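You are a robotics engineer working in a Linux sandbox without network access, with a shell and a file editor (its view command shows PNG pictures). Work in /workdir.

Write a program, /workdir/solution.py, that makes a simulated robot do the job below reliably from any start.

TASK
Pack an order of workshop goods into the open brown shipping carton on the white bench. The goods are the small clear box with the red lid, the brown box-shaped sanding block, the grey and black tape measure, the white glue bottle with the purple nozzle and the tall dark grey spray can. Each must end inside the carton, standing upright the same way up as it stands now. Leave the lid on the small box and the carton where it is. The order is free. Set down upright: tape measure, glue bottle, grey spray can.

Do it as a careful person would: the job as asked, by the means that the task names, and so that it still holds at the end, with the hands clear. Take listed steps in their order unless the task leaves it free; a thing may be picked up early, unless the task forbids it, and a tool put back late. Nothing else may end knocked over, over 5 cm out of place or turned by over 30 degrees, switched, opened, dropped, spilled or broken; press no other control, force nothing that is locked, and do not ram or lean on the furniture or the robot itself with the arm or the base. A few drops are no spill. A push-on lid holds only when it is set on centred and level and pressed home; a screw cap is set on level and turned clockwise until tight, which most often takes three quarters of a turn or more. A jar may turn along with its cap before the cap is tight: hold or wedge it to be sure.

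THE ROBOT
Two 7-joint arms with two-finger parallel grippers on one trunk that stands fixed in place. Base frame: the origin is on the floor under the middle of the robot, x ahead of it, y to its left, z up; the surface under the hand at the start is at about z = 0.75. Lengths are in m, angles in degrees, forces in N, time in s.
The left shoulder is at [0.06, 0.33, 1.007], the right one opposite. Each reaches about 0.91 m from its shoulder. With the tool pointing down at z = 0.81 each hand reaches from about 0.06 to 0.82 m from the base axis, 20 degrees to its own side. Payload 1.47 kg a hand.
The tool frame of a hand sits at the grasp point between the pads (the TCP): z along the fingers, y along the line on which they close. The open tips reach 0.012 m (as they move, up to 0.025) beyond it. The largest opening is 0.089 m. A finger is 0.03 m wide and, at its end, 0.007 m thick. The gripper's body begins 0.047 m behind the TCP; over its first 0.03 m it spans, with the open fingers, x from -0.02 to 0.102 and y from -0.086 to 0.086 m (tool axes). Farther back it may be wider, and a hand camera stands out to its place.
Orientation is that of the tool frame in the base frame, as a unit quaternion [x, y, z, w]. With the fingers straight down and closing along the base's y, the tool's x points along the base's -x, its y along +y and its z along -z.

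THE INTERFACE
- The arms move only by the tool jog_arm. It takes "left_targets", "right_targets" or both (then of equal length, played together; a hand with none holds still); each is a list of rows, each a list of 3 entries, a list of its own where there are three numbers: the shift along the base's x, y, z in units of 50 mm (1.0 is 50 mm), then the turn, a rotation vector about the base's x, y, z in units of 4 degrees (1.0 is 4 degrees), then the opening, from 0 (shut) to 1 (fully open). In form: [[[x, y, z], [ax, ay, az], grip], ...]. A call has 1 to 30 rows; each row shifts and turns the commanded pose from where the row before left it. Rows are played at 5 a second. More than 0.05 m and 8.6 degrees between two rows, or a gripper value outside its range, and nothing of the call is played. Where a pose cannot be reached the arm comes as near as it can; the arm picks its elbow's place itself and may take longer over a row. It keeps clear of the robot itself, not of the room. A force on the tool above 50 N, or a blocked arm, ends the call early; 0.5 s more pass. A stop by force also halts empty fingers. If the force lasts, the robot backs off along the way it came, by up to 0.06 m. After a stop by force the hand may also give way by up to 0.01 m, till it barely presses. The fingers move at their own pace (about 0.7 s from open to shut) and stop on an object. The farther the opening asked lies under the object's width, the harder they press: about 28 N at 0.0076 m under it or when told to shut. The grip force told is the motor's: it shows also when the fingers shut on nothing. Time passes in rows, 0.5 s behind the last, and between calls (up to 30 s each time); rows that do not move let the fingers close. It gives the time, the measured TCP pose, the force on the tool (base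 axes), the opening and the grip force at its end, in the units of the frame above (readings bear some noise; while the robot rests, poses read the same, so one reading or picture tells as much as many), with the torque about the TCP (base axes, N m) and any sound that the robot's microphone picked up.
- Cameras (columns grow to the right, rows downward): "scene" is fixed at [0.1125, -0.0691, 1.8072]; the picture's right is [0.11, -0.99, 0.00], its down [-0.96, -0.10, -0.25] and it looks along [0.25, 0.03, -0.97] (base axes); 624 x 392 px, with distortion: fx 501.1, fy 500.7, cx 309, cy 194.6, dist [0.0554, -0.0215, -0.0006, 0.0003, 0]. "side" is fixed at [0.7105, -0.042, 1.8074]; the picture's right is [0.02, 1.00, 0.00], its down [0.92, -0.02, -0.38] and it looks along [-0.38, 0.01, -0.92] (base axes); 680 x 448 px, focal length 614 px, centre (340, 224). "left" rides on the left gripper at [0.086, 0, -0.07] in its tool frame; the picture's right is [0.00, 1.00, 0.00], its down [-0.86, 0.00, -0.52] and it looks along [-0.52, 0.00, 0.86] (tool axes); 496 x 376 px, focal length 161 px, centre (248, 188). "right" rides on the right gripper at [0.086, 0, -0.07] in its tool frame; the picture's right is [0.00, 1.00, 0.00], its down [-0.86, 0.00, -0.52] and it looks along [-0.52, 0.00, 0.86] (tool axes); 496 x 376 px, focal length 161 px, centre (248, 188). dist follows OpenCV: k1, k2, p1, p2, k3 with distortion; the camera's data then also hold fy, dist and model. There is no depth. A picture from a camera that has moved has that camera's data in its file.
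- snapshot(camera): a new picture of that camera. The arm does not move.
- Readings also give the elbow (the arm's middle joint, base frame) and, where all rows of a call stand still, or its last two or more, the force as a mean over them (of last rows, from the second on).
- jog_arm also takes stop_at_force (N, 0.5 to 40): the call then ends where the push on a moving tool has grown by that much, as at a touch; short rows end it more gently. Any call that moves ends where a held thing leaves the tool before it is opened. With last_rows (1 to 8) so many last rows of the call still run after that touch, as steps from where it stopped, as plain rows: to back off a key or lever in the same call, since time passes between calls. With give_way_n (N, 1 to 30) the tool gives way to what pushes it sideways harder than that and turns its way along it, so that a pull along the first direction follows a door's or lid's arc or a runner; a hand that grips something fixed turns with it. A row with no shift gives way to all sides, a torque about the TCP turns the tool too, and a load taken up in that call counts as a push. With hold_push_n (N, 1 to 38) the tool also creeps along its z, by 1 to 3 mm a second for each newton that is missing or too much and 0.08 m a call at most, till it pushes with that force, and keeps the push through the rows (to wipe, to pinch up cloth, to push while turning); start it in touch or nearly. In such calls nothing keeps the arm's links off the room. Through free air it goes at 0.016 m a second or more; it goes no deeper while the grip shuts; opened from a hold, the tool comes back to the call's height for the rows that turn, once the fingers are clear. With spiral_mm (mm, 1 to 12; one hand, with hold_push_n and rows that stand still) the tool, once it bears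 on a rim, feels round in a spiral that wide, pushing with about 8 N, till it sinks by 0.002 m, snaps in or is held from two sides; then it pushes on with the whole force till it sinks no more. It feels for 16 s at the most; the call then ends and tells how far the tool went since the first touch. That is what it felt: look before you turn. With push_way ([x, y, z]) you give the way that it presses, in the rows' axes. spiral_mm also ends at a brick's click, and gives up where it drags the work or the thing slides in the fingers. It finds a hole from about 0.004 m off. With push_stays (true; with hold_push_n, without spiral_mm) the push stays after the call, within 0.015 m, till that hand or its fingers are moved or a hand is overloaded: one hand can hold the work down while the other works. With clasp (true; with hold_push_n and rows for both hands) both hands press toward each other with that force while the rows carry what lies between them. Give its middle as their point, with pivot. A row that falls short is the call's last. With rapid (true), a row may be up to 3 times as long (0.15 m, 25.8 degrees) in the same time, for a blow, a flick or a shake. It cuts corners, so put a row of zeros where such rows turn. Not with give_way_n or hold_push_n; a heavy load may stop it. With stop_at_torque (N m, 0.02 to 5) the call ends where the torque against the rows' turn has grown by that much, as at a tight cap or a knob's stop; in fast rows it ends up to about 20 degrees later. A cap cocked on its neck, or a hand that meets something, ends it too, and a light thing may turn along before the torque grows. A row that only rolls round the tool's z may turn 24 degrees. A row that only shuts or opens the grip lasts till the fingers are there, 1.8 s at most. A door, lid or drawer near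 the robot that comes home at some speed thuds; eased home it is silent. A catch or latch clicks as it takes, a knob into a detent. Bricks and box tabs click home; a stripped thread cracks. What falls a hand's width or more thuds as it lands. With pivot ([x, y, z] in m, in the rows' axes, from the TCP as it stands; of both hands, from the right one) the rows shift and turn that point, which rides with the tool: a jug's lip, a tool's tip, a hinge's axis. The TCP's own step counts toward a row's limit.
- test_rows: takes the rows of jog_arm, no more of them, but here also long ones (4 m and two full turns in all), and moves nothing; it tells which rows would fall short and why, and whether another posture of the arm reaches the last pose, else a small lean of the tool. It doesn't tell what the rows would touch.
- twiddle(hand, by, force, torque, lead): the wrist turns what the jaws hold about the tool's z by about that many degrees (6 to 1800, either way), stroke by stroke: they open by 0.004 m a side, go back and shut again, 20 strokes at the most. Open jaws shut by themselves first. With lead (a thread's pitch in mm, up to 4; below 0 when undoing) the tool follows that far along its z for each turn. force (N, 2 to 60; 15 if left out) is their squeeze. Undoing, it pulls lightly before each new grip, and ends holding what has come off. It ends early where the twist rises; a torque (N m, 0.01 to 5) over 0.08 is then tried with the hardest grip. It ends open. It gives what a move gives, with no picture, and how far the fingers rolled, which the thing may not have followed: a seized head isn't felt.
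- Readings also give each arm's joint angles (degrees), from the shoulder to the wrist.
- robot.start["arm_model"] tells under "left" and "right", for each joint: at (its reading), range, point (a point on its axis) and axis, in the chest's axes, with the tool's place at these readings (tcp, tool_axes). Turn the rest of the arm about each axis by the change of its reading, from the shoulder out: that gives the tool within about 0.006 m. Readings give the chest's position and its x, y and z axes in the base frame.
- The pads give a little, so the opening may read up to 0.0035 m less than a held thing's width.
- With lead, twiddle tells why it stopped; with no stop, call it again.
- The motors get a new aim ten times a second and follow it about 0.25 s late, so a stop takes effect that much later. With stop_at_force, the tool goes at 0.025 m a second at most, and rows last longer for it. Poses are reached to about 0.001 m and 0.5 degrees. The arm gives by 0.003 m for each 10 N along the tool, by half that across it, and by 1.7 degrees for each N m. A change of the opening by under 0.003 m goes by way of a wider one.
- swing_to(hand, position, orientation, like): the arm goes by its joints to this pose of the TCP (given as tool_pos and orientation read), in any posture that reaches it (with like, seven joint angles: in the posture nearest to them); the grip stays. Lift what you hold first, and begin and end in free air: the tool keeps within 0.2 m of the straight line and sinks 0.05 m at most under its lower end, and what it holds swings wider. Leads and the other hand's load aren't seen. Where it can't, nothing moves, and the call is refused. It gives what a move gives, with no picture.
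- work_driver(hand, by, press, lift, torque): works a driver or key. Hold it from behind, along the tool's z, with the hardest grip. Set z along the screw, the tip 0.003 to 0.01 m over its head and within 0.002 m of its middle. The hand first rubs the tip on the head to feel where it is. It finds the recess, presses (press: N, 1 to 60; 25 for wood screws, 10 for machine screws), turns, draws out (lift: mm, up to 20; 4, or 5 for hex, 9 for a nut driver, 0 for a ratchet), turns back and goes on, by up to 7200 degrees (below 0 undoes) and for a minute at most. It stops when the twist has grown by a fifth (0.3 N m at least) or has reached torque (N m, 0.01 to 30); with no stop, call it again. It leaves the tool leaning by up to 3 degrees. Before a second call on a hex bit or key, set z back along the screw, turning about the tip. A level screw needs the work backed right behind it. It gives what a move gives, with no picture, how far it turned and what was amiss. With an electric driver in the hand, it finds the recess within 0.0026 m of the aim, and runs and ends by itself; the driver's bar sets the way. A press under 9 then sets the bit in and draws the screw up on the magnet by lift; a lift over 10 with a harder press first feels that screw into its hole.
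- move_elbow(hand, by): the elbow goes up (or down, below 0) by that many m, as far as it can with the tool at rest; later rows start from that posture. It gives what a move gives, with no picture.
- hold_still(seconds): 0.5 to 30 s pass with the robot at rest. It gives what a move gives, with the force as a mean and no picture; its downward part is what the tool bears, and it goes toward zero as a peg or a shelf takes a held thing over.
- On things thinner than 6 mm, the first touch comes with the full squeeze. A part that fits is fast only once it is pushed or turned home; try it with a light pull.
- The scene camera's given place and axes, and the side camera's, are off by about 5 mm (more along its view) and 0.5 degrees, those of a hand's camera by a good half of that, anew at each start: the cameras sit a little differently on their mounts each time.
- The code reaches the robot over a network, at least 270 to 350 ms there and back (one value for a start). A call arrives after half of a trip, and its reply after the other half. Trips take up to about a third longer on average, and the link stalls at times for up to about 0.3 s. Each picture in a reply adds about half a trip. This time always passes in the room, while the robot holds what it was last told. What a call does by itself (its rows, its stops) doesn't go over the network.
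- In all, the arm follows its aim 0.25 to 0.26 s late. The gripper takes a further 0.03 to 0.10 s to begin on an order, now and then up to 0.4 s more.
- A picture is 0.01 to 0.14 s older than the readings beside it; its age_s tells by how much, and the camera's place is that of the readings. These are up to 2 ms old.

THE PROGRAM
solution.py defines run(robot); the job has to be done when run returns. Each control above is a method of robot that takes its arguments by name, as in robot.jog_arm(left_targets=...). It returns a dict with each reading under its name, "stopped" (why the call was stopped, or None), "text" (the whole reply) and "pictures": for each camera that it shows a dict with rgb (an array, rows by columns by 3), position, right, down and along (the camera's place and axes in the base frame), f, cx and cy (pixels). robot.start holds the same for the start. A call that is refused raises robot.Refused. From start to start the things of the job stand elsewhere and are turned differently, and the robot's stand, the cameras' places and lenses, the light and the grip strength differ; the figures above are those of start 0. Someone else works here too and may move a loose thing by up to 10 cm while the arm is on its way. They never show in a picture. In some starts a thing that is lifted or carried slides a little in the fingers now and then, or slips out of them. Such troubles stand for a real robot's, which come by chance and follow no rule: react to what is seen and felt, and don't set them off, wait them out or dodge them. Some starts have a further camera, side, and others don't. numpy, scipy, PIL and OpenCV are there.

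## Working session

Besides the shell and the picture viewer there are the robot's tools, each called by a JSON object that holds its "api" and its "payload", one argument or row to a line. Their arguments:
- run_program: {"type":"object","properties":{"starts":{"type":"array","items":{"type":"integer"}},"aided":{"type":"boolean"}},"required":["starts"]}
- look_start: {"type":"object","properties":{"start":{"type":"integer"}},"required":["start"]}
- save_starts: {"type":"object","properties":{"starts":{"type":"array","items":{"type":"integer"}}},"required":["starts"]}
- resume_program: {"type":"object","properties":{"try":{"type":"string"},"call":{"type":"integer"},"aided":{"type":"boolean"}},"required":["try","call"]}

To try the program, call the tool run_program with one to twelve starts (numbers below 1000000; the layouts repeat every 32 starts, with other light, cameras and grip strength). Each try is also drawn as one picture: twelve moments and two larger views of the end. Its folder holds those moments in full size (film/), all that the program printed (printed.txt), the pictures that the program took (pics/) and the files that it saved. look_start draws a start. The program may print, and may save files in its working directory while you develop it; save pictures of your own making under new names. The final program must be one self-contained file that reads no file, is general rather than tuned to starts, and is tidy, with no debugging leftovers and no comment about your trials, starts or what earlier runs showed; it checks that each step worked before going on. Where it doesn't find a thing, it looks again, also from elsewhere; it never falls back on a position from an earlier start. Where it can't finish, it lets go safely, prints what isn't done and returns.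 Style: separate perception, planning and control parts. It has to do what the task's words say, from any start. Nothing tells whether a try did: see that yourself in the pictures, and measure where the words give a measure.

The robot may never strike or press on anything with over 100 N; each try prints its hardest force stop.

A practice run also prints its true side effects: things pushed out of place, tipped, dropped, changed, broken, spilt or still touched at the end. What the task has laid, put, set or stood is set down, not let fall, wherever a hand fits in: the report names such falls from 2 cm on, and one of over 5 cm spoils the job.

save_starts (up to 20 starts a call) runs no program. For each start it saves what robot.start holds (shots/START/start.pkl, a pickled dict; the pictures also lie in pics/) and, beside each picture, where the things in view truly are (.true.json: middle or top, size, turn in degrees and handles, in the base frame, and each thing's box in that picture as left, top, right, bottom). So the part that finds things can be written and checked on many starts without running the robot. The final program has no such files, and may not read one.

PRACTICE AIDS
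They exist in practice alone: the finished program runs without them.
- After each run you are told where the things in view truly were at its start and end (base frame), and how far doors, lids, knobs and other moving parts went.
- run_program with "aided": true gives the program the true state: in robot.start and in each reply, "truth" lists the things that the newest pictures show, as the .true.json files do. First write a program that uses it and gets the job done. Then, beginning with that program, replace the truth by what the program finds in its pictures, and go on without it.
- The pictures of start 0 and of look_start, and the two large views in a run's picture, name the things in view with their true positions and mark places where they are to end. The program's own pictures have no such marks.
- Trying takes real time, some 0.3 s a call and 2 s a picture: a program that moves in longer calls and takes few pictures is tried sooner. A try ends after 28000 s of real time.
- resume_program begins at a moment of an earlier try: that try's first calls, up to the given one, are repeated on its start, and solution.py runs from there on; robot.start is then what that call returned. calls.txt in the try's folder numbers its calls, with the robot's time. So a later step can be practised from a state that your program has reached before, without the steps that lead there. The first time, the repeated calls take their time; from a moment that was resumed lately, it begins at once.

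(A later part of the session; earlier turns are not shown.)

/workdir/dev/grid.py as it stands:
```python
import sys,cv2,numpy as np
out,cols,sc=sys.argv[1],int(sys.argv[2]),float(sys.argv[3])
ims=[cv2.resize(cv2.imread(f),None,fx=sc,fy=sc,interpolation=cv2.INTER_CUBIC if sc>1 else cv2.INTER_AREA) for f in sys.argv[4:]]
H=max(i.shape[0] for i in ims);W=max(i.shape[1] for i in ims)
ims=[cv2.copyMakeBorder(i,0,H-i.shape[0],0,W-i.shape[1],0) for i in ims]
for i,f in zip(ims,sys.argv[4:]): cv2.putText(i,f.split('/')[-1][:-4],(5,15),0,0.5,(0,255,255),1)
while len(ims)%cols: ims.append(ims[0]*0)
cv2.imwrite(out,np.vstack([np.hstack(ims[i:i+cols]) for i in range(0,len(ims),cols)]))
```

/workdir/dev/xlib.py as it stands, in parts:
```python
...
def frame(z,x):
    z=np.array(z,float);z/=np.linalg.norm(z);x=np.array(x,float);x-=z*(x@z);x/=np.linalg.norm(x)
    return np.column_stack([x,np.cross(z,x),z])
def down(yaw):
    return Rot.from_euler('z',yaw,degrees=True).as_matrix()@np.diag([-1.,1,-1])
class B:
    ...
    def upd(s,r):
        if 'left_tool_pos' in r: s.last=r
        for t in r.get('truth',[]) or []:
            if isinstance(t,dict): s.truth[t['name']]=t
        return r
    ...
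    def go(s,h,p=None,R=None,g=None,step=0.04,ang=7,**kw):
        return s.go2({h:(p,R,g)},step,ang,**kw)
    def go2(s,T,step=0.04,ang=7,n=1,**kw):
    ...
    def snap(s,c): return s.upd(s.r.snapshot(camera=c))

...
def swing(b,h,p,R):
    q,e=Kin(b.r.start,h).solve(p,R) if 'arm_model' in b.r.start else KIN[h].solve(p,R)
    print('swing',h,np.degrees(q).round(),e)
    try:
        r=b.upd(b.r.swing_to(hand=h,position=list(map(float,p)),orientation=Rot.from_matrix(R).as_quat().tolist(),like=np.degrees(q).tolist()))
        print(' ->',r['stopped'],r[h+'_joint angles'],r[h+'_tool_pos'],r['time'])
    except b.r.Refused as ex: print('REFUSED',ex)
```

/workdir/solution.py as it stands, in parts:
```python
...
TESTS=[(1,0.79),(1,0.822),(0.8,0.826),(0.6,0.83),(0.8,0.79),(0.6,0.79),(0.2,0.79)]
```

{"api": "run_program", "payload": {
  "starts": [31],
  "aided": true
}}

```text
start 31: the program ran to its end; ended at 88 s after 68 calls; force stops 0; side effects: none; picture: runs/008_start31/film.png
truly, at the start (base frame, m): peg box middle [0.35, -0.34, 0.78], turned -90.0 degrees; carton top [0.678, -0.212, 0.756], turned 12.0 degrees; sanding block middle [0.384, -0.009, 0.765], turned -11.0 degrees; tape measure middle [0.396, 0.157, 0.783], turned 63.0 degrees; glue bottle middle [0.51, 0.135, 0.837], turned 169.0 degrees; grey primer can middle [0.462, 0.346, 0.857], turned -86.0 degrees; lid middle [0.35, -0.34, 0.809], turned -90.0 degrees; measuring jug middle [0.685, 0.24, 0.822], turned -30.0 degrees; open cardboard box middle [0.681, -0.214, 0.86], turned 12.0 degrees; latex dish middle [0.7, 0.065, 0.775], turned -90.0 degrees; tiny coir wisp middle [0.266, -0.448, 0.754]
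truly, at the end (base frame, m): peg box middle [0.353, -0.28, 0.78], turned -91.0 degrees; carton top [0.678, -0.212, 0.756], turned 12.0 degrees; sanding block middle [0.384, -0.009, 0.765], turned -11.0 degrees; tape measure middle [0.396, 0.157, 0.783], turned 63.0 degrees; glue bottle middle [0.51, 0.135, 0.837], turned 169.0 degrees; grey primer can middle [0.462, 0.346, 0.857], turned -86.0 degrees; lid middle [0.353, -0.28, 0.809], turned -91.0 degrees; tiny coir wisp middle [0.266, -0.448, 0.754]; pale coir ply middle [0.415, -0.529, 0.752], its own corners [[0.246, -0.465, 0.752], [0.249, -0.564, 0.752], [0.582, -0.626, 0.752], [0.587, -0.443, 0.752]], 100% lying open; long coir sheet middle [0.425, -0.529, 0.751], its own corners [[0.226, -0.464, 0.751], [0.228, -0.564, 0.751], [0.622, -0.626, 0.751], [0.629, -0.446, 0.751]], 100% lying open; narrow coir offcut middle [0.305, -0.682, 0.753], its own corners [[0.263, -0.677, 0.753], [0.275, -0.709, 0.753], [0.343, -0.685, 0.753], [0.339, -0.658, 0.753]], 100% lying open; pointed coir offcut middle [0.267, -0.682, 0.751], its own corners [[0.189, -0.684, 0.751], [0.189, -0.69, 0.751], [0.347, -0.683, 0.751], [0.342, -0.654, 0.751]], 100% lying open; measuring jug middle [0.685, 0.24, 0.822], turned -30.0 degrees; open cardboard box middle [0.681, -0.214, 0.86], turned 12.0 degrees; latex dish middle [0.7, 0.065, 0.775], turned -90.0 degrees; shaggy coir mat middle [0.367, -0.768, 0.751], its own corners [[0.171, -0.732, 0.748], [0.178, -0.805, 0.749], [0.558, -0.811, 0.752], [0.563, -0.726, 0.752]], 100% lying open
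ght at [ 0.3502 -0.3988  0.8299] err 0.0005 0.4 w 0.0532 gf 0.3 F [0.6, -0.7, -0.2] T [-0.02, 0.0, 0.0]
RES 0.6 0.83 0.02 edge s=0.0072 [ 0.352 -0.306  0.809] -91.0
right at [ 0.3497 -0.4288  0.8288] err 0.0013 0.3 w 0.0527 gf 0.0 F [0.0, 0.1, -0.1] T [0.01, -0.01, 0.01]
right at [ 0.3491 -0.4303  0.9009] err 0.0019 0.2 w 0.0527 gf 0.1 F [0.6, 0.7, 0.0] T [0.0, 0.01, -0.01]
right at [ 0.3516 -0.4151  0.8585] err 0.0023 0.2 w 0.071 gf 0.1 F [-0.5, 0.4, 0.7] T [0.01, 0.01, 0.01]
right at [ 0.3488 -0.4155  0.7906] err 0.0015 0.5 w 0.071 gf 0.0 F [0.2, -0.6, 0.8] T [0.01, 0.02, -0.03]
right at [ 0.3517 -0.3954  0.7898] err 0.0014 0.1 w 0.071 gf 0.0 F [-0.2, -0.1, -0.6] T [0.01, 0.01, 0.04]
RES 0.8 0.79 0.01 edge s=0.0106 [ 0.352 -0.306  0.809] -91.0
right at [ 0.3507 -0.3862  0.7909] err 0.0009 0.1 w 0.071 gf 0.0 F [0.1, -1.0, 0.3] T [-0.02, -0.03, 0.02]
RES 0.8 0.79 0.02 edge s=0.0168 [ 0.353 -0.303  0.809] -92.0
right at [ 0.3498 -0.4163  0.7903] err 0.0005 0.2 w 0.071 gf 0.0 F [0.0, 0.5, -0.2] T [0.0, 0.01, -0.02]
right at [ 0.3507 -0.4173  0.8593] err 0.0016 0.2 w 0.071 gf 0.1 F [0.0, -0.9, 0.5] T [0.01, 0.0, -0.04]
right at [ 0.3484 -0.4128  0.8596] err 0.0009 0.7 w 0.0529 gf 0.0 F [0.1, 0.0, -1.0] T [-0.01, -0.03, -0.01]
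right at [ 0.3491 -0.4119  0.7906] err 0.0012 0.1 w 0.0529 gf 0.1 F [0.0, 1.1, 0.0] T [-0.02, 0.0, 0.0]
right at [ 0.3498 -0.3925  0.7906] err 0.0007 0.4 w 0.0532 gf 0.9 F [-0.1, 0.2, 0.8] T [0.04, 0.01, 0.01]
RES 0.6 0.79 0.01 edge s=0.0074 [ 0.353 -0.3    0.809] -92.0
right at [ 0.3515 -0.383   0.7895] err 0.0014 0.2 w 0.0532 gf 0.3 F [0.3, 0.2, -0.7] T [0.01, -0.01, -0.02]
RES 0.6 0.79 0.02 edge s=0.0080 [ 0.354 -0.291  0.809] -91.0
right at [ 0.3482 -0.4133  0.7897] err 0.0011 0.2 w 0.0529 gf 0.0 F [0.6, -0.6, -0.1] T [0.01, -0.01, -0.01]
right at [ 0.3494 -0.4129  0.8617] err 0.0017 0.7 w 0.0529 gf 0.1 F [-0.6, 0.2, 0.3] T [0.04, 0.03, 0.01]
right at [ 0.3507 -0.4013  0.859 ] err 0.0017 0.4 w 0.0181 gf 0.1 F [0.2, -0.3, -0.3] T [0.01, 0.01, -0.03]
right at [ 0.3536 -0.4008  0.7895] err 0.0016 0.3 w 0.0181 gf 0.1 F [-0.2, -0.4, 0.9] T [-0.05, -0.03, 0.0]
right at [ 0.3519 -0.3805  0.7905] err 0.0009 0.4 w 0.0181 gf 0.0 F [0.4, -0.5, 0.1] T [-0.03, 0.01, -0.02]
RES 0.2 0.79 0.01 edge s=-0.0005 [ 0.353 -0.28   0.809] -91.0
right at [ 0.3529 -0.4007  0.7901] err 0.0009 0.2 w 0.0181 gf 0.0 F [0.4, -0.7, -0.8] T [0.01, 0.02, 0.01]
right at [ 0.351  -0.3996  0.8605] err 0.0018 0.2 w 0.0181 gf 0.0 F [0.4, -0.2, 0.5] T [-0.01, -0.02, -0.01]
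```

```bash
cd /workdir; grep RES runs/008_start31/printed.txt
```

```text
RES 1 0.79 0.01 edge s=0.0101 [ 0.35  -0.34   0.809] -90.0
RES 1 0.79 0.02 edge s=0.0202 [ 0.35  -0.34   0.809] -90.0
RES 1 0.79 0.03 edge s=0.0252 [ 0.351 -0.336  0.809] -90.0
RES 1 0.822 0.01 edge s=0.0096 [ 0.351 -0.336  0.809] -90.0
RES 1 0.822 0.02 edge s=0.0209 [ 0.351 -0.336  0.809] -90.0
RES 1 0.822 0.03 edge s=0.0259 [ 0.352 -0.332  0.809] -91.0
RES 0.8 0.826 0.01 edge s=0.0096 [ 0.352 -0.332  0.809] -91.0
RES 0.8 0.826 0.02 edge s=0.0169 [ 0.352 -0.329  0.809] -91.0
RES 0.8 0.826 0.03 edge s=0.0166 [ 0.352 -0.319  0.809] -91.0
RES 0.6 0.83 0.01 edge s=0.0082 [ 0.352 -0.317  0.809] -91.0
RES 0.6 0.83 0.02 edge s=0.0072 [ 0.352 -0.306  0.809] -91.0
RES 0.8 0.79 0.01 edge s=0.0106 [ 0.352 -0.306  0.809] -91.0
RES 0.8 0.79 0.02 edge s=0.0168 [ 0.353 -0.303  0.809] -92.0
RES 0.6 0.79 0.01 edge s=0.0074 [ 0.353 -0.3    0.809] -92.0
RES 0.6 0.79 0.02 edge s=0.0080 [ 0.354 -0.291  0.809] -91.0
RES 0.2 0.79 0.01 edge s=-0.0005 [ 0.353 -0.28   0.809] -91.0
```

```bash
cd /workdir; cat > dev/e6.py <<'E'
def tr(b,tag,cam='right'):
    b.snap(cam);l=b.truth['lid'];p=b.truth['peg box']
    print('RES  ',tag,l['centre'],l['yaw'],l['tilt'],p['centre'],p['tilt'],'w',b.last['right_width'],'gf',b.last['right_gripper_force'],b.last['right_tool_pos'])
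    return np.array(l['centre']),l['yaw']
def run(robot):
    b=B(robot)
    swing(b,'right',[0.38,-0.45,1.0],down(-90))
    for gam,bb in TESTS:
        print('RES ====',gam,bb)
        c,yaw=tr(b,'start')
        a=np.array([-np.cos(np.radians(yaw)),-np.sin(np.radians(yaw)),0]);w=np.array([a[1],-a[0],0])
        g=np.radians(gam)
        Bp=c+a*(bb-0.085)-w*(0.019+bb);Ap=c+a*(bb+(0.068+bb)*np.tan(g)-0.085)+w*0.049
        x=a*np.cos(g)-w*np.sin(g);R=frame([0,0,-1],x)
        p=(Ap+Bp)/2-0.015*x;p[2]=0.81
        b.go('right',p+[0,0,0.06],R,g=1)
        b.go('right',p,R,step=0.01)
        tr(b,'down')
        b.go('right',p,R,g=0.5)
        tr(b,'shut')
        b.go('right',p+[0,0,0.02],R,step=0.004)
        tr(b,'lift')
        if b.last['right_width']>0.06:
            b.go('right',p+[0,0,0.1],R,step=0.02)
            tr(b,'high')
            print('RES',b.upd(robot.hold_still(seconds=10))['right_force'],b.last['right_wrist_torque'])
            tr(b,'waited')
            b.go('right',p+[0,-0.1,0.1],down(-30)@down(0).T@R,step=0.05,ang=8)
            b.go('right',p+[0,0,0.1],R,step=0.05,ang=8)
            tr(b,'moved')
            b.go('right',p+[0,0,0.02],R,step=0.02)
        b.go('right',p,R,step=0.004)
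        b.go('right',p,R,g=1)
        b.go('right',p+[0,0,0.07],R)
E
(cat dev/xlib.py dev/e6.py; echo "TESTS=[(22.5,0.007),(17,0.007),(28,0.004),(12,0.012),(33,0.002)]") > solution.py
```

```text
(no output)
```

{"api": "run_program", "payload": {
  "starts": [31],
  "aided": true
}}

```text
start 31: the program ran to its end; ended at 110 s after 72 calls; force stops 0; side effects: none; picture: runs/009_start31/film.png
truly, at the start (base frame, m): peg box middle [0.35, -0.34, 0.78], turned -90.0 degrees; carton top [0.678, -0.212, 0.756], turned 12.0 degrees; sanding block middle [0.384, -0.009, 0.765], turned -11.0 degrees; tape measure middle [0.396, 0.157, 0.783], turned 63.0 degrees; glue bottle middle [0.51, 0.135, 0.837], turned 169.0 degrees; grey primer can middle [0.462, 0.346, 0.857], turned -86.0 degrees; lid middle [0.35, -0.34, 0.809], turned -90.0 degrees; measuring jug middle [0.685, 0.24, 0.822], turned -30.0 degrees; open cardboard box middle [0.681, -0.214, 0.86], turned 12.0 degrees; latex dish middle [0.7, 0.065, 0.775], turned -90.0 degrees; tiny coir wisp middle [0.266, -0.448, 0.754]
truly, at the end (base frame, m): peg box middle [0.305, -0.311, 0.78], turned -62.0 degrees; carton top [0.678, -0.212, 0.756], turned 12.0 degrees; sanding block middle [0.384, -0.009, 0.765], turned -11.0 degrees; tape measure middle [0.396, 0.157, 0.783], turned 63.0 degrees; glue bottle middle [0.51, 0.135, 0.837], turned 169.0 degrees; grey primer can middle [0.462, 0.346, 0.857], turned -86.0 degrees; lid middle [0.305, -0.311, 0.809], turned -62.0 degrees; tiny coir wisp middle [0.266, -0.448, 0.754]; pale coir ply middle [0.415, -0.529, 0.752], its own corners [[0.246, -0.465, 0.752], [0.249, -0.564, 0.752], [0.582, -0.626, 0.752], [0.587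, -0.443, 0.752]], 100% lying open; long coir sheet middle [0.425, -0.529, 0.751], its own corners [[0.226, -0.464, 0.751], [0.228, -0.564, 0.751], [0.622, -0.626, 0.751], [0.629, -0.446, 0.751]], 100% lying open; open cardboard box middle [0.681, -0.214, 0.86], turned 12.0 degrees; narrow coir offcut middle [0.305, -0.682, 0.753], its own corners [[0.263, -0.677, 0.753], [0.275, -0.709, 0.753], [0.343, -0.685, 0.753], [0.339, -0.658, 0.753]], 100% lying open; measuring jug middle [0.685, 0.24, 0.822], turned -30.0 degrees; pointed coir offcut middle [0.267, -0.682, 0.751], its own corners [[0.189, -0.684, 0.751], [0.189, -0.69, 0.751], [0.347, -0.683, 0.751], [0.342, -0.654, 0.751]], 100% lying open; latex dish middle [0.7, 0.065, 0.775], turned -90.0 degrees; fine coir wisp middle [0.609, -0.69, 0.754]
, 0.02]
right at [ 0.3768 -0.3944  0.8787] err 0.0023 0.4 w 0.0889 gf 0.0 F [-0.1, -0.1, -0.7] T [-0.03, -0.04, 0.02]
RES ==== 12 0.012
RES   start [0.332, -0.327, 0.809] -67.0 0 [0.332, -0.327, 0.78] 0 w 0.0889 gf 0.0 [0.3768, -0.3944, 0.8787]
right at [ 0.3749 -0.3938  0.8715] err 0.0022 0.4 w 0.0889 gf 0.0 F [0.9, 0.3, 0.1] T [0.01, 0.01, -0.02]
right at [ 0.3743 -0.3959  0.811 ] err 0.0013 0.1 w 0.0889 gf 0.1 F [-0.3, 0.7, 0.2] T [-0.01, 0.04, 0.01]
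RES   down [0.332, -0.327, 0.809] -67.0 0 [0.332, -0.327, 0.78] 0 w 0.0889 gf 0.1 [0.3743, -0.3959, 0.811]
right at [ 0.374  -0.3944  0.8106] err 0.0010 0.2 w 0.05 gf 14.3 F [2.2, -1.3, 2.9] T [0.0, 0.05, -0.02]
RES   shut [0.32, -0.318, 0.809] -55.0 0 [0.32, -0.318, 0.78] 0 w 0.05 gf 14.3 [0.374, -0.3944, 0.8106]
right at [ 0.3737 -0.3952  0.8291] err 0.0010 0.1 w 0.05 gf 14.3 F [-0.2, -0.8, -1.8] T [-0.05, -0.08, 0.02]
RES   lift [0.319, -0.318, 0.828] -55.0 0 [0.319, -0.319, 0.799] 0 w 0.05 gf 14.3 [0.3737, -0.3952, 0.8291]
right at [ 0.3741 -0.3957  0.8105] err 0.0007 0.2 w 0.05 gf 14.2 F [-0.1, 0.5, 0.9] T [0.04, -0.02, 0.03]
right at [ 0.3743 -0.3945  0.8096] err 0.0008 0.2 w 0.0887 gf 0.1 F [0.2, 0.7, -0.4] T [-0.04, 0.0, 0.01]
right at [ 0.374  -0.3959  0.8796] err 0.0009 0.6 w 0.0887 gf 0.0 F [1.1, -0.5, -0.4] T [-0.02, -0.03, 0.04]
RES ==== 33 0.002
RES   start [0.32, -0.319, 0.809] -55.0 0 [0.32, -0.319, 0.78] 0 w 0.0887 gf 0.0 [0.374, -0.3959, 0.8796]
right at [ 0.3806 -0.3649  0.8702] err 0.0013 0.3 w 0.0887 gf 0.1 F [0.4, 0.8, 0.5] T [-0.02, -0.04, 0.02]
right at [ 0.3775 -0.3657  0.808 ] err 0.0032 0.8 w 0.0887 gf 0.1 F [-0.4, -0.2, -2.2] T [0.0, -0.1, 0.03]
RES   down [0.316, -0.316, 0.809] -52.0 0 [0.316, -0.316, 0.78] 0 w 0.0887 gf 0.1 [0.3775, -0.3657, 0.808]
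right at [ 0.382  -0.3665  0.8123] err 0.0031 1.0 w 0.044 gf 0.1 F [-0.4, -0.2, 1.0] T [0.01, 0.0, 0.01]
RES   shut [0.306, -0.313, 0.809] -63.0 0 [0.306, -0.313, 0.78] 0 w 0.044 gf 0.1 [0.382, -0.3665, 0.8123]
right at [ 0.3799 -0.3666  0.829 ] err 0.0012 0.5 w 0.044 gf 0.4 F [0.1, 0.6, 0.0] T [0.03, 0.01, 0.03]
RES   lift [0.306, -0.312, 0.809] -63.0 0 [0.306, -0.312, 0.78] 0 w 0.044 gf 0.4 [0.3799, -0.3666, 0.829]
right at [ 0.3803 -0.3657  0.8106] err 0.0007 0.2 w 0.044 gf 0.1 F [-0.6, 0.0, 0.5] T [-0.01, 0.02, -0.01]
right at [ 0.3792 -0.3666  0.8103] err 0.0010 0.1 w 0.0887 gf 0.1 F [0.0, 0.3, 0.5] T [0.01, -0.01, -0.01]
right at [ 0.3814 -0.365   0.8801] err 0.0017 0.2 w 0.0887 gf 0.0 F [-0.5, -0.8, -0.4] T [-0.01, 0.03, 0.0]
```

```bash
cd /workdir; grep RES $(ls -d runs/* | tail -1)/printed.txt
```

```text
RES ==== 22.5 0.007
RES   start [0.35, -0.34, 0.809] -90.0 0 [0.35, -0.34, 0.78] 0 w 0.089 gf 0.1 [0.38, -0.4506, 0.9997]
RES   down [0.35, -0.34, 0.809] -90.0 0 [0.35, -0.34, 0.78] 0 w 0.089 gf 0.2 [0.3681, -0.4162, 0.8102]
RES   shut [0.35, -0.339, 0.809] -89.0 0 [0.35, -0.339, 0.78] 0 w 0.0818 gf 23.3 [0.3678, -0.4159, 0.8106]
RES   lift [0.349, -0.34, 0.828] -89.0 0 [0.349, -0.339, 0.799] 0 w 0.0818 gf 23.6 [0.3667, -0.4162, 0.8292]
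RES   high [0.35, -0.341, 0.909] -89.0 0 [0.35, -0.34, 0.88] 0 w 0.0818 gf 23.4 [0.3671, -0.417, 0.9101]
RES [0.4, 0.1, -1.1] [-0.08, -0.04, -0.03]
RES   waited [0.35, -0.341, 0.909] -89.0 0 [0.35, -0.341, 0.88] 0 w 0.0818 gf 22.5 [0.3674, -0.4172, 0.91]
RES   moved [0.35, -0.338, 0.908] -88.0 1 [0.35, -0.338, 0.879] 1 w 0.0817 gf 22.0 [0.3676, -0.4156, 0.9089]
RES ==== 17 0.007
RES   start [0.348, -0.338, 0.809] -88.0 0 [0.348, -0.338, 0.78] 0 w 0.0886 gf 0.1 [0.3671, -0.4149, 0.8797]
RES   down [0.348, -0.338, 0.809] -88.0 0 [0.348, -0.338, 0.78] 0 w 0.0886 gf 0.1 [0.3672, -0.4182, 0.811]
RES   shut [0.335, -0.33, 0.809] -70.0 0 [0.335, -0.33, 0.78] 0 w 0.0499 gf 13.8 [0.3675, -0.4182, 0.8106]
RES   lift [0.335, -0.33, 0.827] -70.0 1 [0.335, -0.33, 0.798] 1 w 0.0499 gf 13.7 [0.3664, -0.4189, 0.8294]
RES ==== 28 0.004
RES   start [0.335, -0.329, 0.809] -71.0 0 [0.335, -0.329, 0.78] 0 w 0.0888 gf 0.0 [0.3653, -0.4173, 0.8783]
RES   down [0.335, -0.328, 0.809] -70.0 0 [0.335, -0.328, 0.78] 0 w 0.0888 gf 0.1 [0.379, -0.3936, 0.8097]
RES   shut [0.332, -0.327, 0.809] -68.0 0 [0.332, -0.327, 0.78] 0 w 0.0825 gf 23.7 [0.3785, -0.3934, 0.8108]
RES   lift [0.332, -0.327, 0.828] -68.0 0 [0.332, -0.327, 0.799] 0 w 0.0825 gf 22.8 [0.3782, -0.3936, 0.8293]
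RES   high [0.332, -0.327, 0.909] -68.0 0 [0.332, -0.327, 0.88] 0 w 0.0825 gf 22.5 [0.3779, -0.3935, 0.9101]
RES [-0.5, -0.4, -1.0] [-0.09, -0.04, 0.02]
RES   waited [0.332, -0.327, 0.909] -68.0 0 [0.332, -0.327, 0.879] 0 w 0.0825 gf 22.6 [0.3784, -0.3937, 0.9104]
RES   moved [0.332, -0.327, 0.908] -68.0 1 [0.332, -0.327, 0.879] 1 w 0.0822 gf 22.4 [0.378, -0.3931, 0.91]
RES ==== 12 0.012
RES   start [0.332, -0.327, 0.809] -67.0 0 [0.332, -0.327, 0.78] 0 w 0.0889 gf 0.0 [0.3768, -0.3944, 0.8787]
RES   down [0.332, -0.327, 0.809] -67.0 0 [0.332, -0.327, 0.78] 0 w 0.0889 gf 0.1 [0.3743, -0.3959, 0.811]
RES   shut [0.32, -0.318, 0.809] -55.0 0 [0.32, -0.318, 0.78] 0 w 0.05 gf 14.3 [0.374, -0.3944, 0.8106]
RES   lift [0.319, -0.318, 0.828] -55.0 0 [0.319, -0.319, 0.799] 0 w 0.05 gf 14.3 [0.3737, -0.3952, 0.8291]
RES ==== 33 0.002
RES   start [0.32, -0.319, 0.809] -55.0 0 [0.32, -0.319, 0.78] 0 w 0.0887 gf 0.0 [0.374, -0.3959, 0.8796]
RES   down [0.316, -0.316, 0.809] -52.0 0 [0.316, -0.316, 0.78] 0 w 0.0887 gf 0.1 [0.3775, -0.3657, 0.808]
RES   shut [0.306, -0.313, 0.809] -63.0 0 [0.306, -0.313, 0.78] 0 w 0.044 gf 0.1 [0.382, -0.3665, 0.8123]
RES   lift [0.306, -0.312, 0.809] -63.0 0 [0.306, -0.312, 0.78] 0 w 0.044 gf 0.4 [0.3799, -0.3666, 0.829]
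```

```bash
cd /workdir; cat > dev/e7.py <<'E'
def run(robot):
    b=B(robot)
    b.go2({'left':([0.35,0.4,1.2],None,1),'right':([0.39,-0.25,1.25],None,1)})
    swing(b,'left',[0.3,0.55,1.15],down(180))
    cam=robot.start['pictures']['side'];al=np.array(cam['along']);rt=np.array(cam['right']);dn=np.array(cam['down'])
    p=np.array(cam['position'])+0.62*al+0.17*rt
    swing(b,'right',p,frame(rt,-al));b.snap('side')
    b.go('right',p,frame(rt,-al),g=0.6);b.snap('side')
    b.go('right',p,frame(rt,dn),g=0.3);b.snap('side')
    swing(b,'right',[0.3,-0.5,1.2],down(180))
    # low views of the goods
    R=frame([-1,-0.3,-1.2],[1,0.3,0])
    swing(b,'left',[0.5,0.42,1.1],down(-90))
    R=frame([0,-1,-1],[0,1,0])
    b.go('left',[0.40,0.42,1.05],down(-90))
    b.go('left',[0.50,0.25,1.05],down(-90))
    b.go('left',[0.52,0.22,0.90],down(-90));b.snap('left')
    R=frame([-0.4,-1,-1.1],[0,1,0])
    b.go('left',[0.51,0.19,0.88],R);b.snap('left')
    b.go('left',[0.51,0.19,0.81],R);b.snap('left')
    R=frame([-1,-0.1,-1.6],[1,0,0])
    b.go('left',[0.51,0.19,0.88],R);b.snap('left')
    b.go('left',[0.48,0.22,0.93],frame([-1,0.4,-1.6],[1,-0.4,0]));b.snap('left')
    b.go('left',[0.48,0.22,1.1],down(180))
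    b.go('left',[0.48,0.0,1.15],down(180))
    b.go('left',[0.48,-0.05,1.15],frame([0.2,-0.5,-0.86],[0.4,-1,0]));b.snap('left')
E
cat dev/xlib.py dev/e7.py > solution.py
```

```text
(no output)
```

{"api": "run_program", "payload": {
  "starts": [0],
  "aided": true
}}

```text
start 0: the program ran to its end; ended at 46 s after 26 calls; force stops 0; side effects: none; picture: runs/010_start0/film.png
truly, at the start (base frame, m): peg box middle [0.35, -0.34, 0.78], turned -90.0 degrees; carton top [0.594, -0.203, 0.756], turned 92.0 degrees; sanding block middle [0.353, -0.14, 0.765], turned 138.0 degrees; tape measure middle [0.484, 0.075, 0.783], turned -174.0 degrees; glue bottle middle [0.409, 0.128, 0.837], turned -90.0 degrees; grey primer can middle [0.371, 0.274, 0.857], turned 56.0 degrees; lid middle [0.35, -0.34, 0.809], turned -90.0 degrees; open cardboard box middle [0.597, -0.201, 0.86], turned 92.0 degrees; measuring jug middle [0.685, 0.24, 0.822], turned -30.0 degrees; latex dish middle [0.7, 0.065, 0.775], turned -90.0 degrees; tiny coir wisp middle [0.266, -0.448, 0.754]
truly, at the end (base frame, m): peg box middle [0.35, -0.34, 0.78], turned -90.0 degrees; carton top [0.594, -0.203, 0.756], turned 92.0 degrees; sanding block middle [0.353, -0.14, 0.765], turned 138.0 degrees; tape measure middle [0.484, 0.075, 0.783], turned -174.0 degrees; glue bottle middle [0.409, 0.128, 0.837], turned -90.0 degrees; grey primer can middle [0.371, 0.274, 0.857], turned 56.0 degrees; open cardboard box middle [0.597, -0.201, 0.86], turned 92.0 degrees; lid middle [0.35, -0.34, 0.809], turned -90.0 degrees
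left at [0.3498 0.4011 1.1998] err 0.0011 0.0 w 0.0889 gf 0.1 F [0.2, -0.3, -0.6] T [0.03, 0.03, -0.02]
right at [ 0.3902 -0.2502  1.2495] err 0.0006 0.0 w 0.0891 gf 0.0 F [-0.7, -1.4, 0.3] T [0.05, 0.0, 0.02]
swing left [-43. -27.  -0. 112.   0.  95. -43.] 3.5562253053623844e-16
 -> None [-41.8, -26.7, -0.6, 112.2, -0.2, 94.7, -42.3] [0.3, 0.5506, 1.1495] 5.9
swing right [144. -65. -74. 115.   4.   6. -41.] 5.703375073770953e-16
 -> None [55.7, 0.8, -23.4, 107.9, 102.4, 58.7, -89.6] [0.4778, 0.1332, 1.2346] 9.3
right at [0.4764 0.1331 1.2348] err 0.0008 0.1 w 0.0527 gf 0.0 F [0.4, -0.1, -0.5] T [-0.02, 0.01, -0.01]
right at [0.4773 0.133  1.2345] err 0.0002 0.1 w 0.0267 gf 0.0 F [-0.3, 0.2, 0.6] T [-0.03, 0.02, 0.01]
swing right [-35. -29.  -0. 105.   0. 104. -35.] 3.1989448889191182e-16
 -> None [-34.9, -29.1, -0.4, 105.1, 0.0, 103.9, -35.3] [0.2991, -0.4998, 1.1994] 18.6
swing left [-12.  -5.  -0. 101.   0.  84.  78.] 2.2649714919286173e-16
 -> None [-13.4, -5.5, 1.8, 101.2, -0.1, 84.2, 78.2] [0.5002, 0.42, 1.1002] 22.2
left at [0.3992 0.4202 1.0492] err 0.0011 0.4 w 0.0889 gf 0.1 F [0.5, 0.7, -0.3] T [-0.02, -0.03, -0.03]
left at [0.5007 0.2497 1.0512] err 0.0014 0.2 w 0.0889 gf 0.1 F [1.3, -0.5, 0.5] T [-0.02, 0.04, 0.01]
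left at [0.5196 0.2202 0.8998] err 0.0005 0.1 w 0.0889 gf 0.1 F [-0.1, -0.2, -0.4] T [0.0, -0.02, -0.04]
left at [0.5103 0.1906 0.8809] err 0.0011 0.4 w 0.0889 gf 0.1 F [-0.2, 0.5, -0.7] T [0.0, -0.02, 0.0]
left at [0.5104 0.1899 0.8094] err 0.0007 0.4 w 0.0889 gf 0.1 F [0.7, 0.5, 0.3] T [0.02, -0.01, -0.05]
left at [0.5096 0.1899 0.8793] err 0.0008 0.1 w 0.0889 gf 0.0 F [-0.4, 0.5, 0.0] T [0.02, 0.05, -0.02]
left at [0.4797 0.219  0.9298] err 0.0011 0.5 w 0.0889 gf 0.0 F [0.2, 0.5, -0.2] T [-0.03, 0.0, 0.0]
left at [0.4807 0.2217 1.0993] err 0.0020 0.3 w 0.0889 gf 0.1 F [0.6, 1.6, -0.1] T [0.01, 0.01, 0.03]
left at [ 0.4799 -0.0017  1.1516] err 0.0023 0.3 w 0.0889 gf 0.1 F [0.1, -0.7, -0.1] T [0.06, -0.01, 0.01]
left at [ 0.4797 -0.0499  1.15  ] err 0.0003 0.4 w 0.0889 gf 0.0 F [0.2, 0.0, 0.0] T [-0.02, 0.01, -0.01]
```

```bash
cd /workdir; d=$(ls -d runs/* | tail -1); python3 - $d <<'E'
import sys,glob,json,cv2,numpy as np
d=sys.argv[1]
fs=sorted(glob.glob(d+'/pics/*side.png'))[1:]
ims=[]
for f in fs:
    im=cv2.imread(f);s=1.25
    im=cv2.resize(im,None,fx=s,fy=s,interpolation=cv2.INTER_CUBIC)
    k=614/0.62*s
    for z in np.arange(-0.35,0.03,0.05):
        u=int(340*s+(0.17+z)*k);cv2.line(im,(u,0),(u,1000),(0,255,0),1);cv2.putText(im,'%.2f'%z,(u,100),0,0.4,(0,0,255),1)
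    for y in np.arange(-0.1,0.11,0.05):
        v=int(224*s+y*k);cv2.line(im,(0,v),(1000,v),(0,255,0),1)
    ims.append(im[80:480,:700])
ims.append(ims[0]*0)
cv2.imwrite('tmp/g.png',np.vstack([np.hstack(ims[:2]),np.hstack(ims[2:4])]))
E
python3 dev/grid.py tmp/g2.png 3 1.1 $(ls $d/pics/*left.png | tail -n +2)
```

```text
(no output)
```

View /workdir/tmp/g.png

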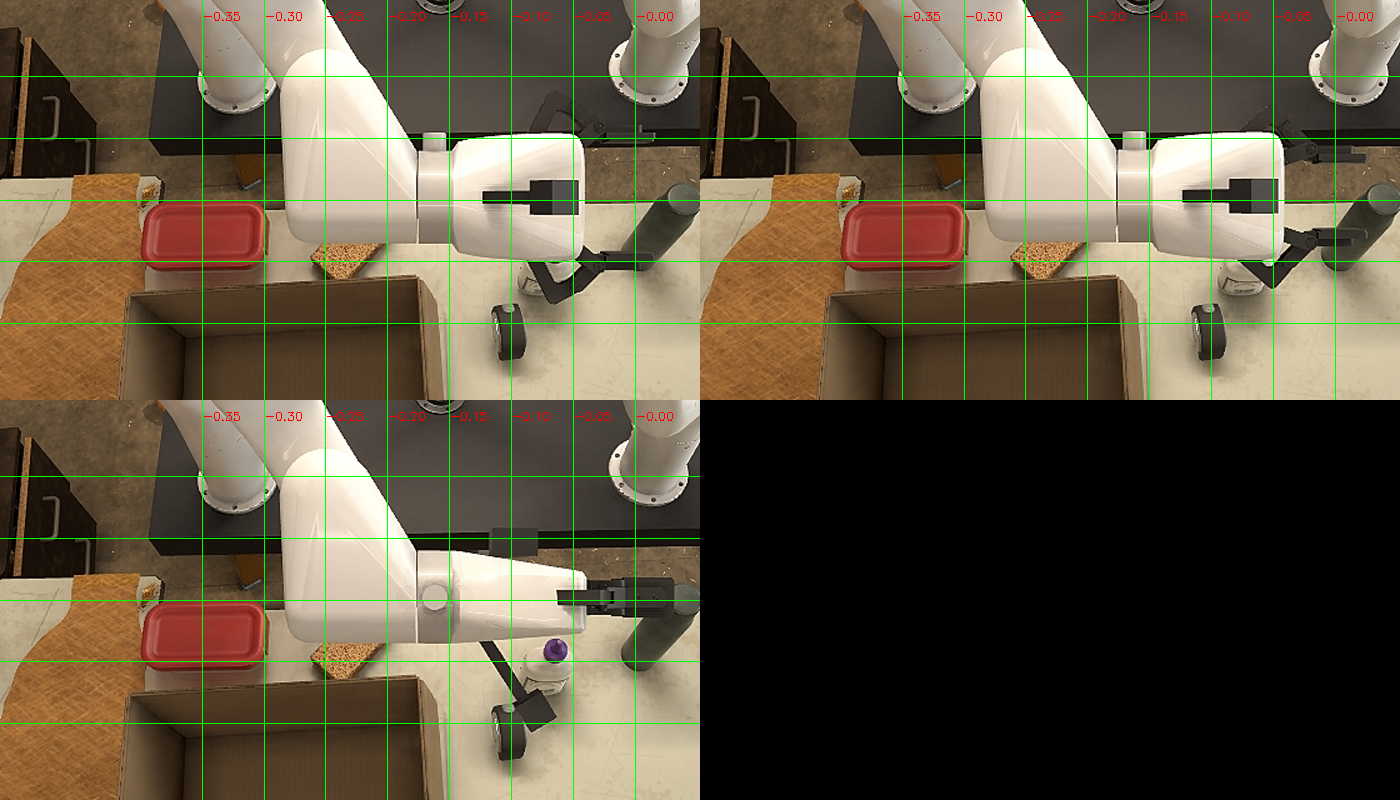

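View /workdir/tmp/g2.png

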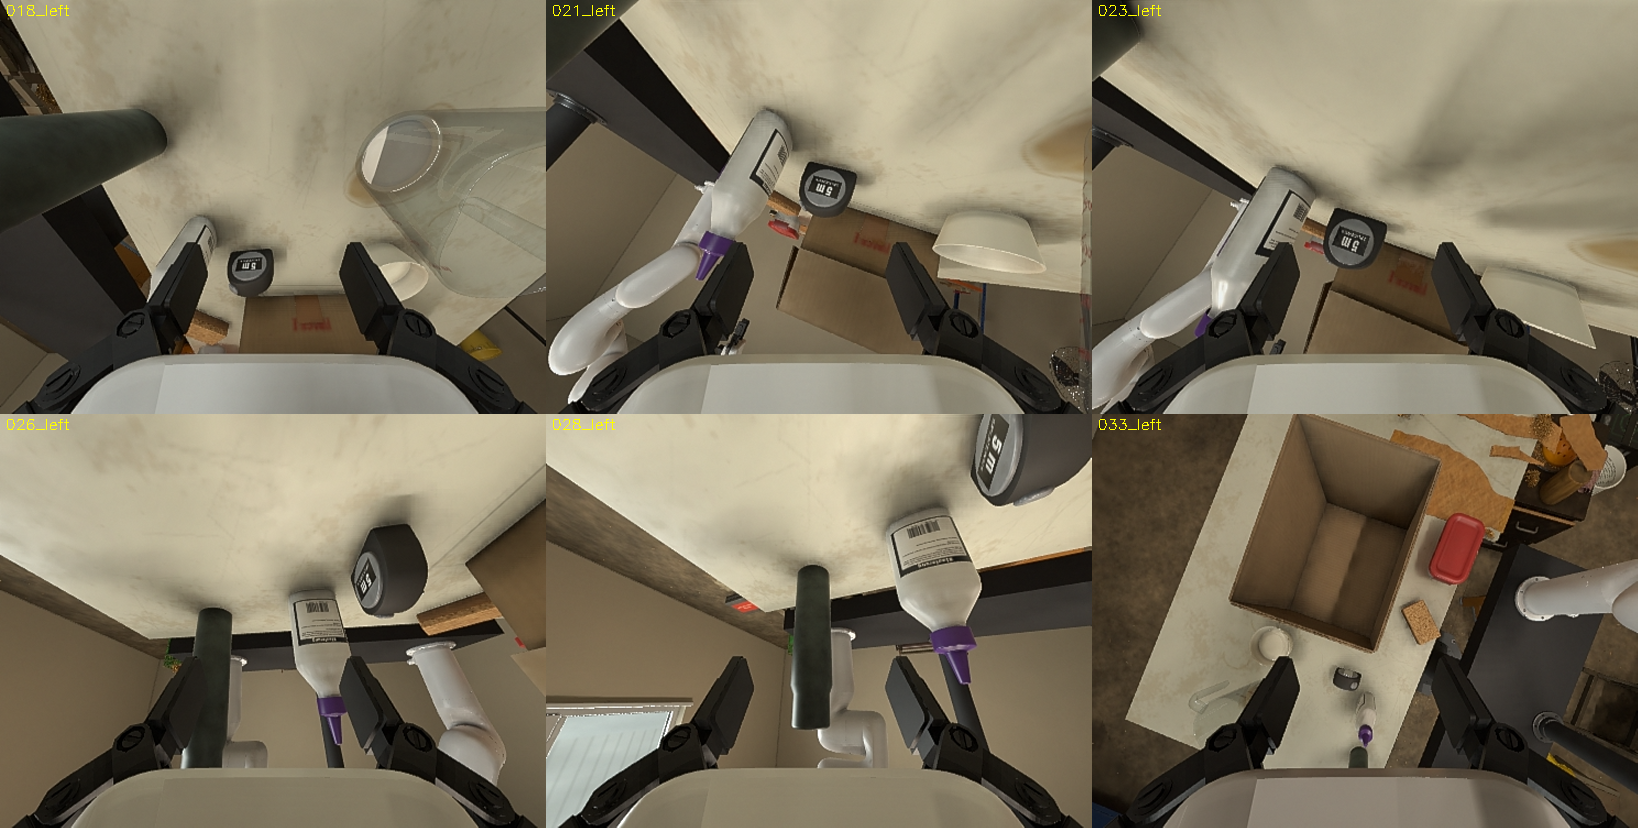

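```bash
cd /workdir; cat > dev/cam.py <<'E'
import json,cv2,numpy as np
def load(f):
    c=json.load(open(f[:-4]+'.json'));c['rgb']=cv2.imread(f)[:,:,::-1].copy();return c
def proj(c,P):
    d=np.asarray(P,float)-np.array(c['position']);z=d@np.array(c['along']);x=d@np.array(c['right'])/z;y=d@np.array(c['down'])/z
    if 'dist' in c:
        k1,k2,p1,p2,k3=c['dist'];r=x*x+y*y;k=1+k1*r+k2*r*r+k3*r**3
        x,y=x*k+2*p1*x*y+p2*(r+2*x*x),y*k+p1*(r+2*y*y)+2*p2*x*y
    return np.stack([c['f']*x+c['cx'],c.get('fy',c['f'])*y+c['cy']],-1)
def rect(c,o,u,v,ur,vr,res=0.0004,grid=0.02):
    U,V=np.meshgrid(np.arange(*ur,res),np.arange(vr[1],vr[0],-res))
    P=np.array(o)+U[...,None]*np.array(u)+V[...,None]*np.array(v);m=(proj(c,P)-0.5).astype(np.float32)
    im=cv2.remap(c['rgb'][:,:,::-1].copy(),m[...,0],m[...,1],cv2.INTER_CUBIC);o2=im.copy()
    for a in np.arange(np.ceil(ur[0]/grid)*grid,ur[1],grid): x=int((a-ur[0])/res);cv2.line(o2,(x,0),(x,2000),(0,255,0),1)
    for a in np.arange(np.ceil(vr[0]/grid)*grid,vr[1],grid): y=int((vr[1]-a)/res);cv2.line(o2,(0,y),(2000,y),(0,255,0),1);cv2.putText(im,'%.2f'%a,(0,y),0,0.4,(0,0,255),1)
    return cv2.addWeighted(im,0.65,o2,0.35,0)
E
python3 - <<'E'
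import sys;sys.path.insert(0,'dev')
from cam import *
d='runs/010_start0/pics/'
c=load(d+'028_left.png');c2=load(d+'023_left.png')
def nrm(c,o):
    v=np.array(o)-c['position'];v[2]=0;v/=np.linalg.norm(v);return [-v[1],v[0],0]
a=rect(c,[0.409,0.128,0.75],[0,1,0],[0,0,1],(-0.06,0.06),(-0.02,0.23))
b=rect(c,[0.371,0.274,0.75],nrm(c,[0.371,0.274,0]),[0,0,1],(-0.06,0.06),(-0.02,0.23))
e=rect(c2,[0.484,0.085,0.75],[1,0.1,0],[0,0,1],(-0.06,0.06),(-0.02,0.23))
c3=load(d+'033_left.png')
u=[np.cos(np.radians(92)),np.sin(np.radians(92)),0];v=[-u[1],u[0],0]
f=rect(c3,[0.594,-0.203,0.97],u,v,(-0.2,0.2),(-0.1875,0.1875),res=0.0006)
cv2.imwrite('tmp/g.png',np.hstack([a[:625],b[:625],e[:625],f[:625]]))
E
```

```text
(no output)
```

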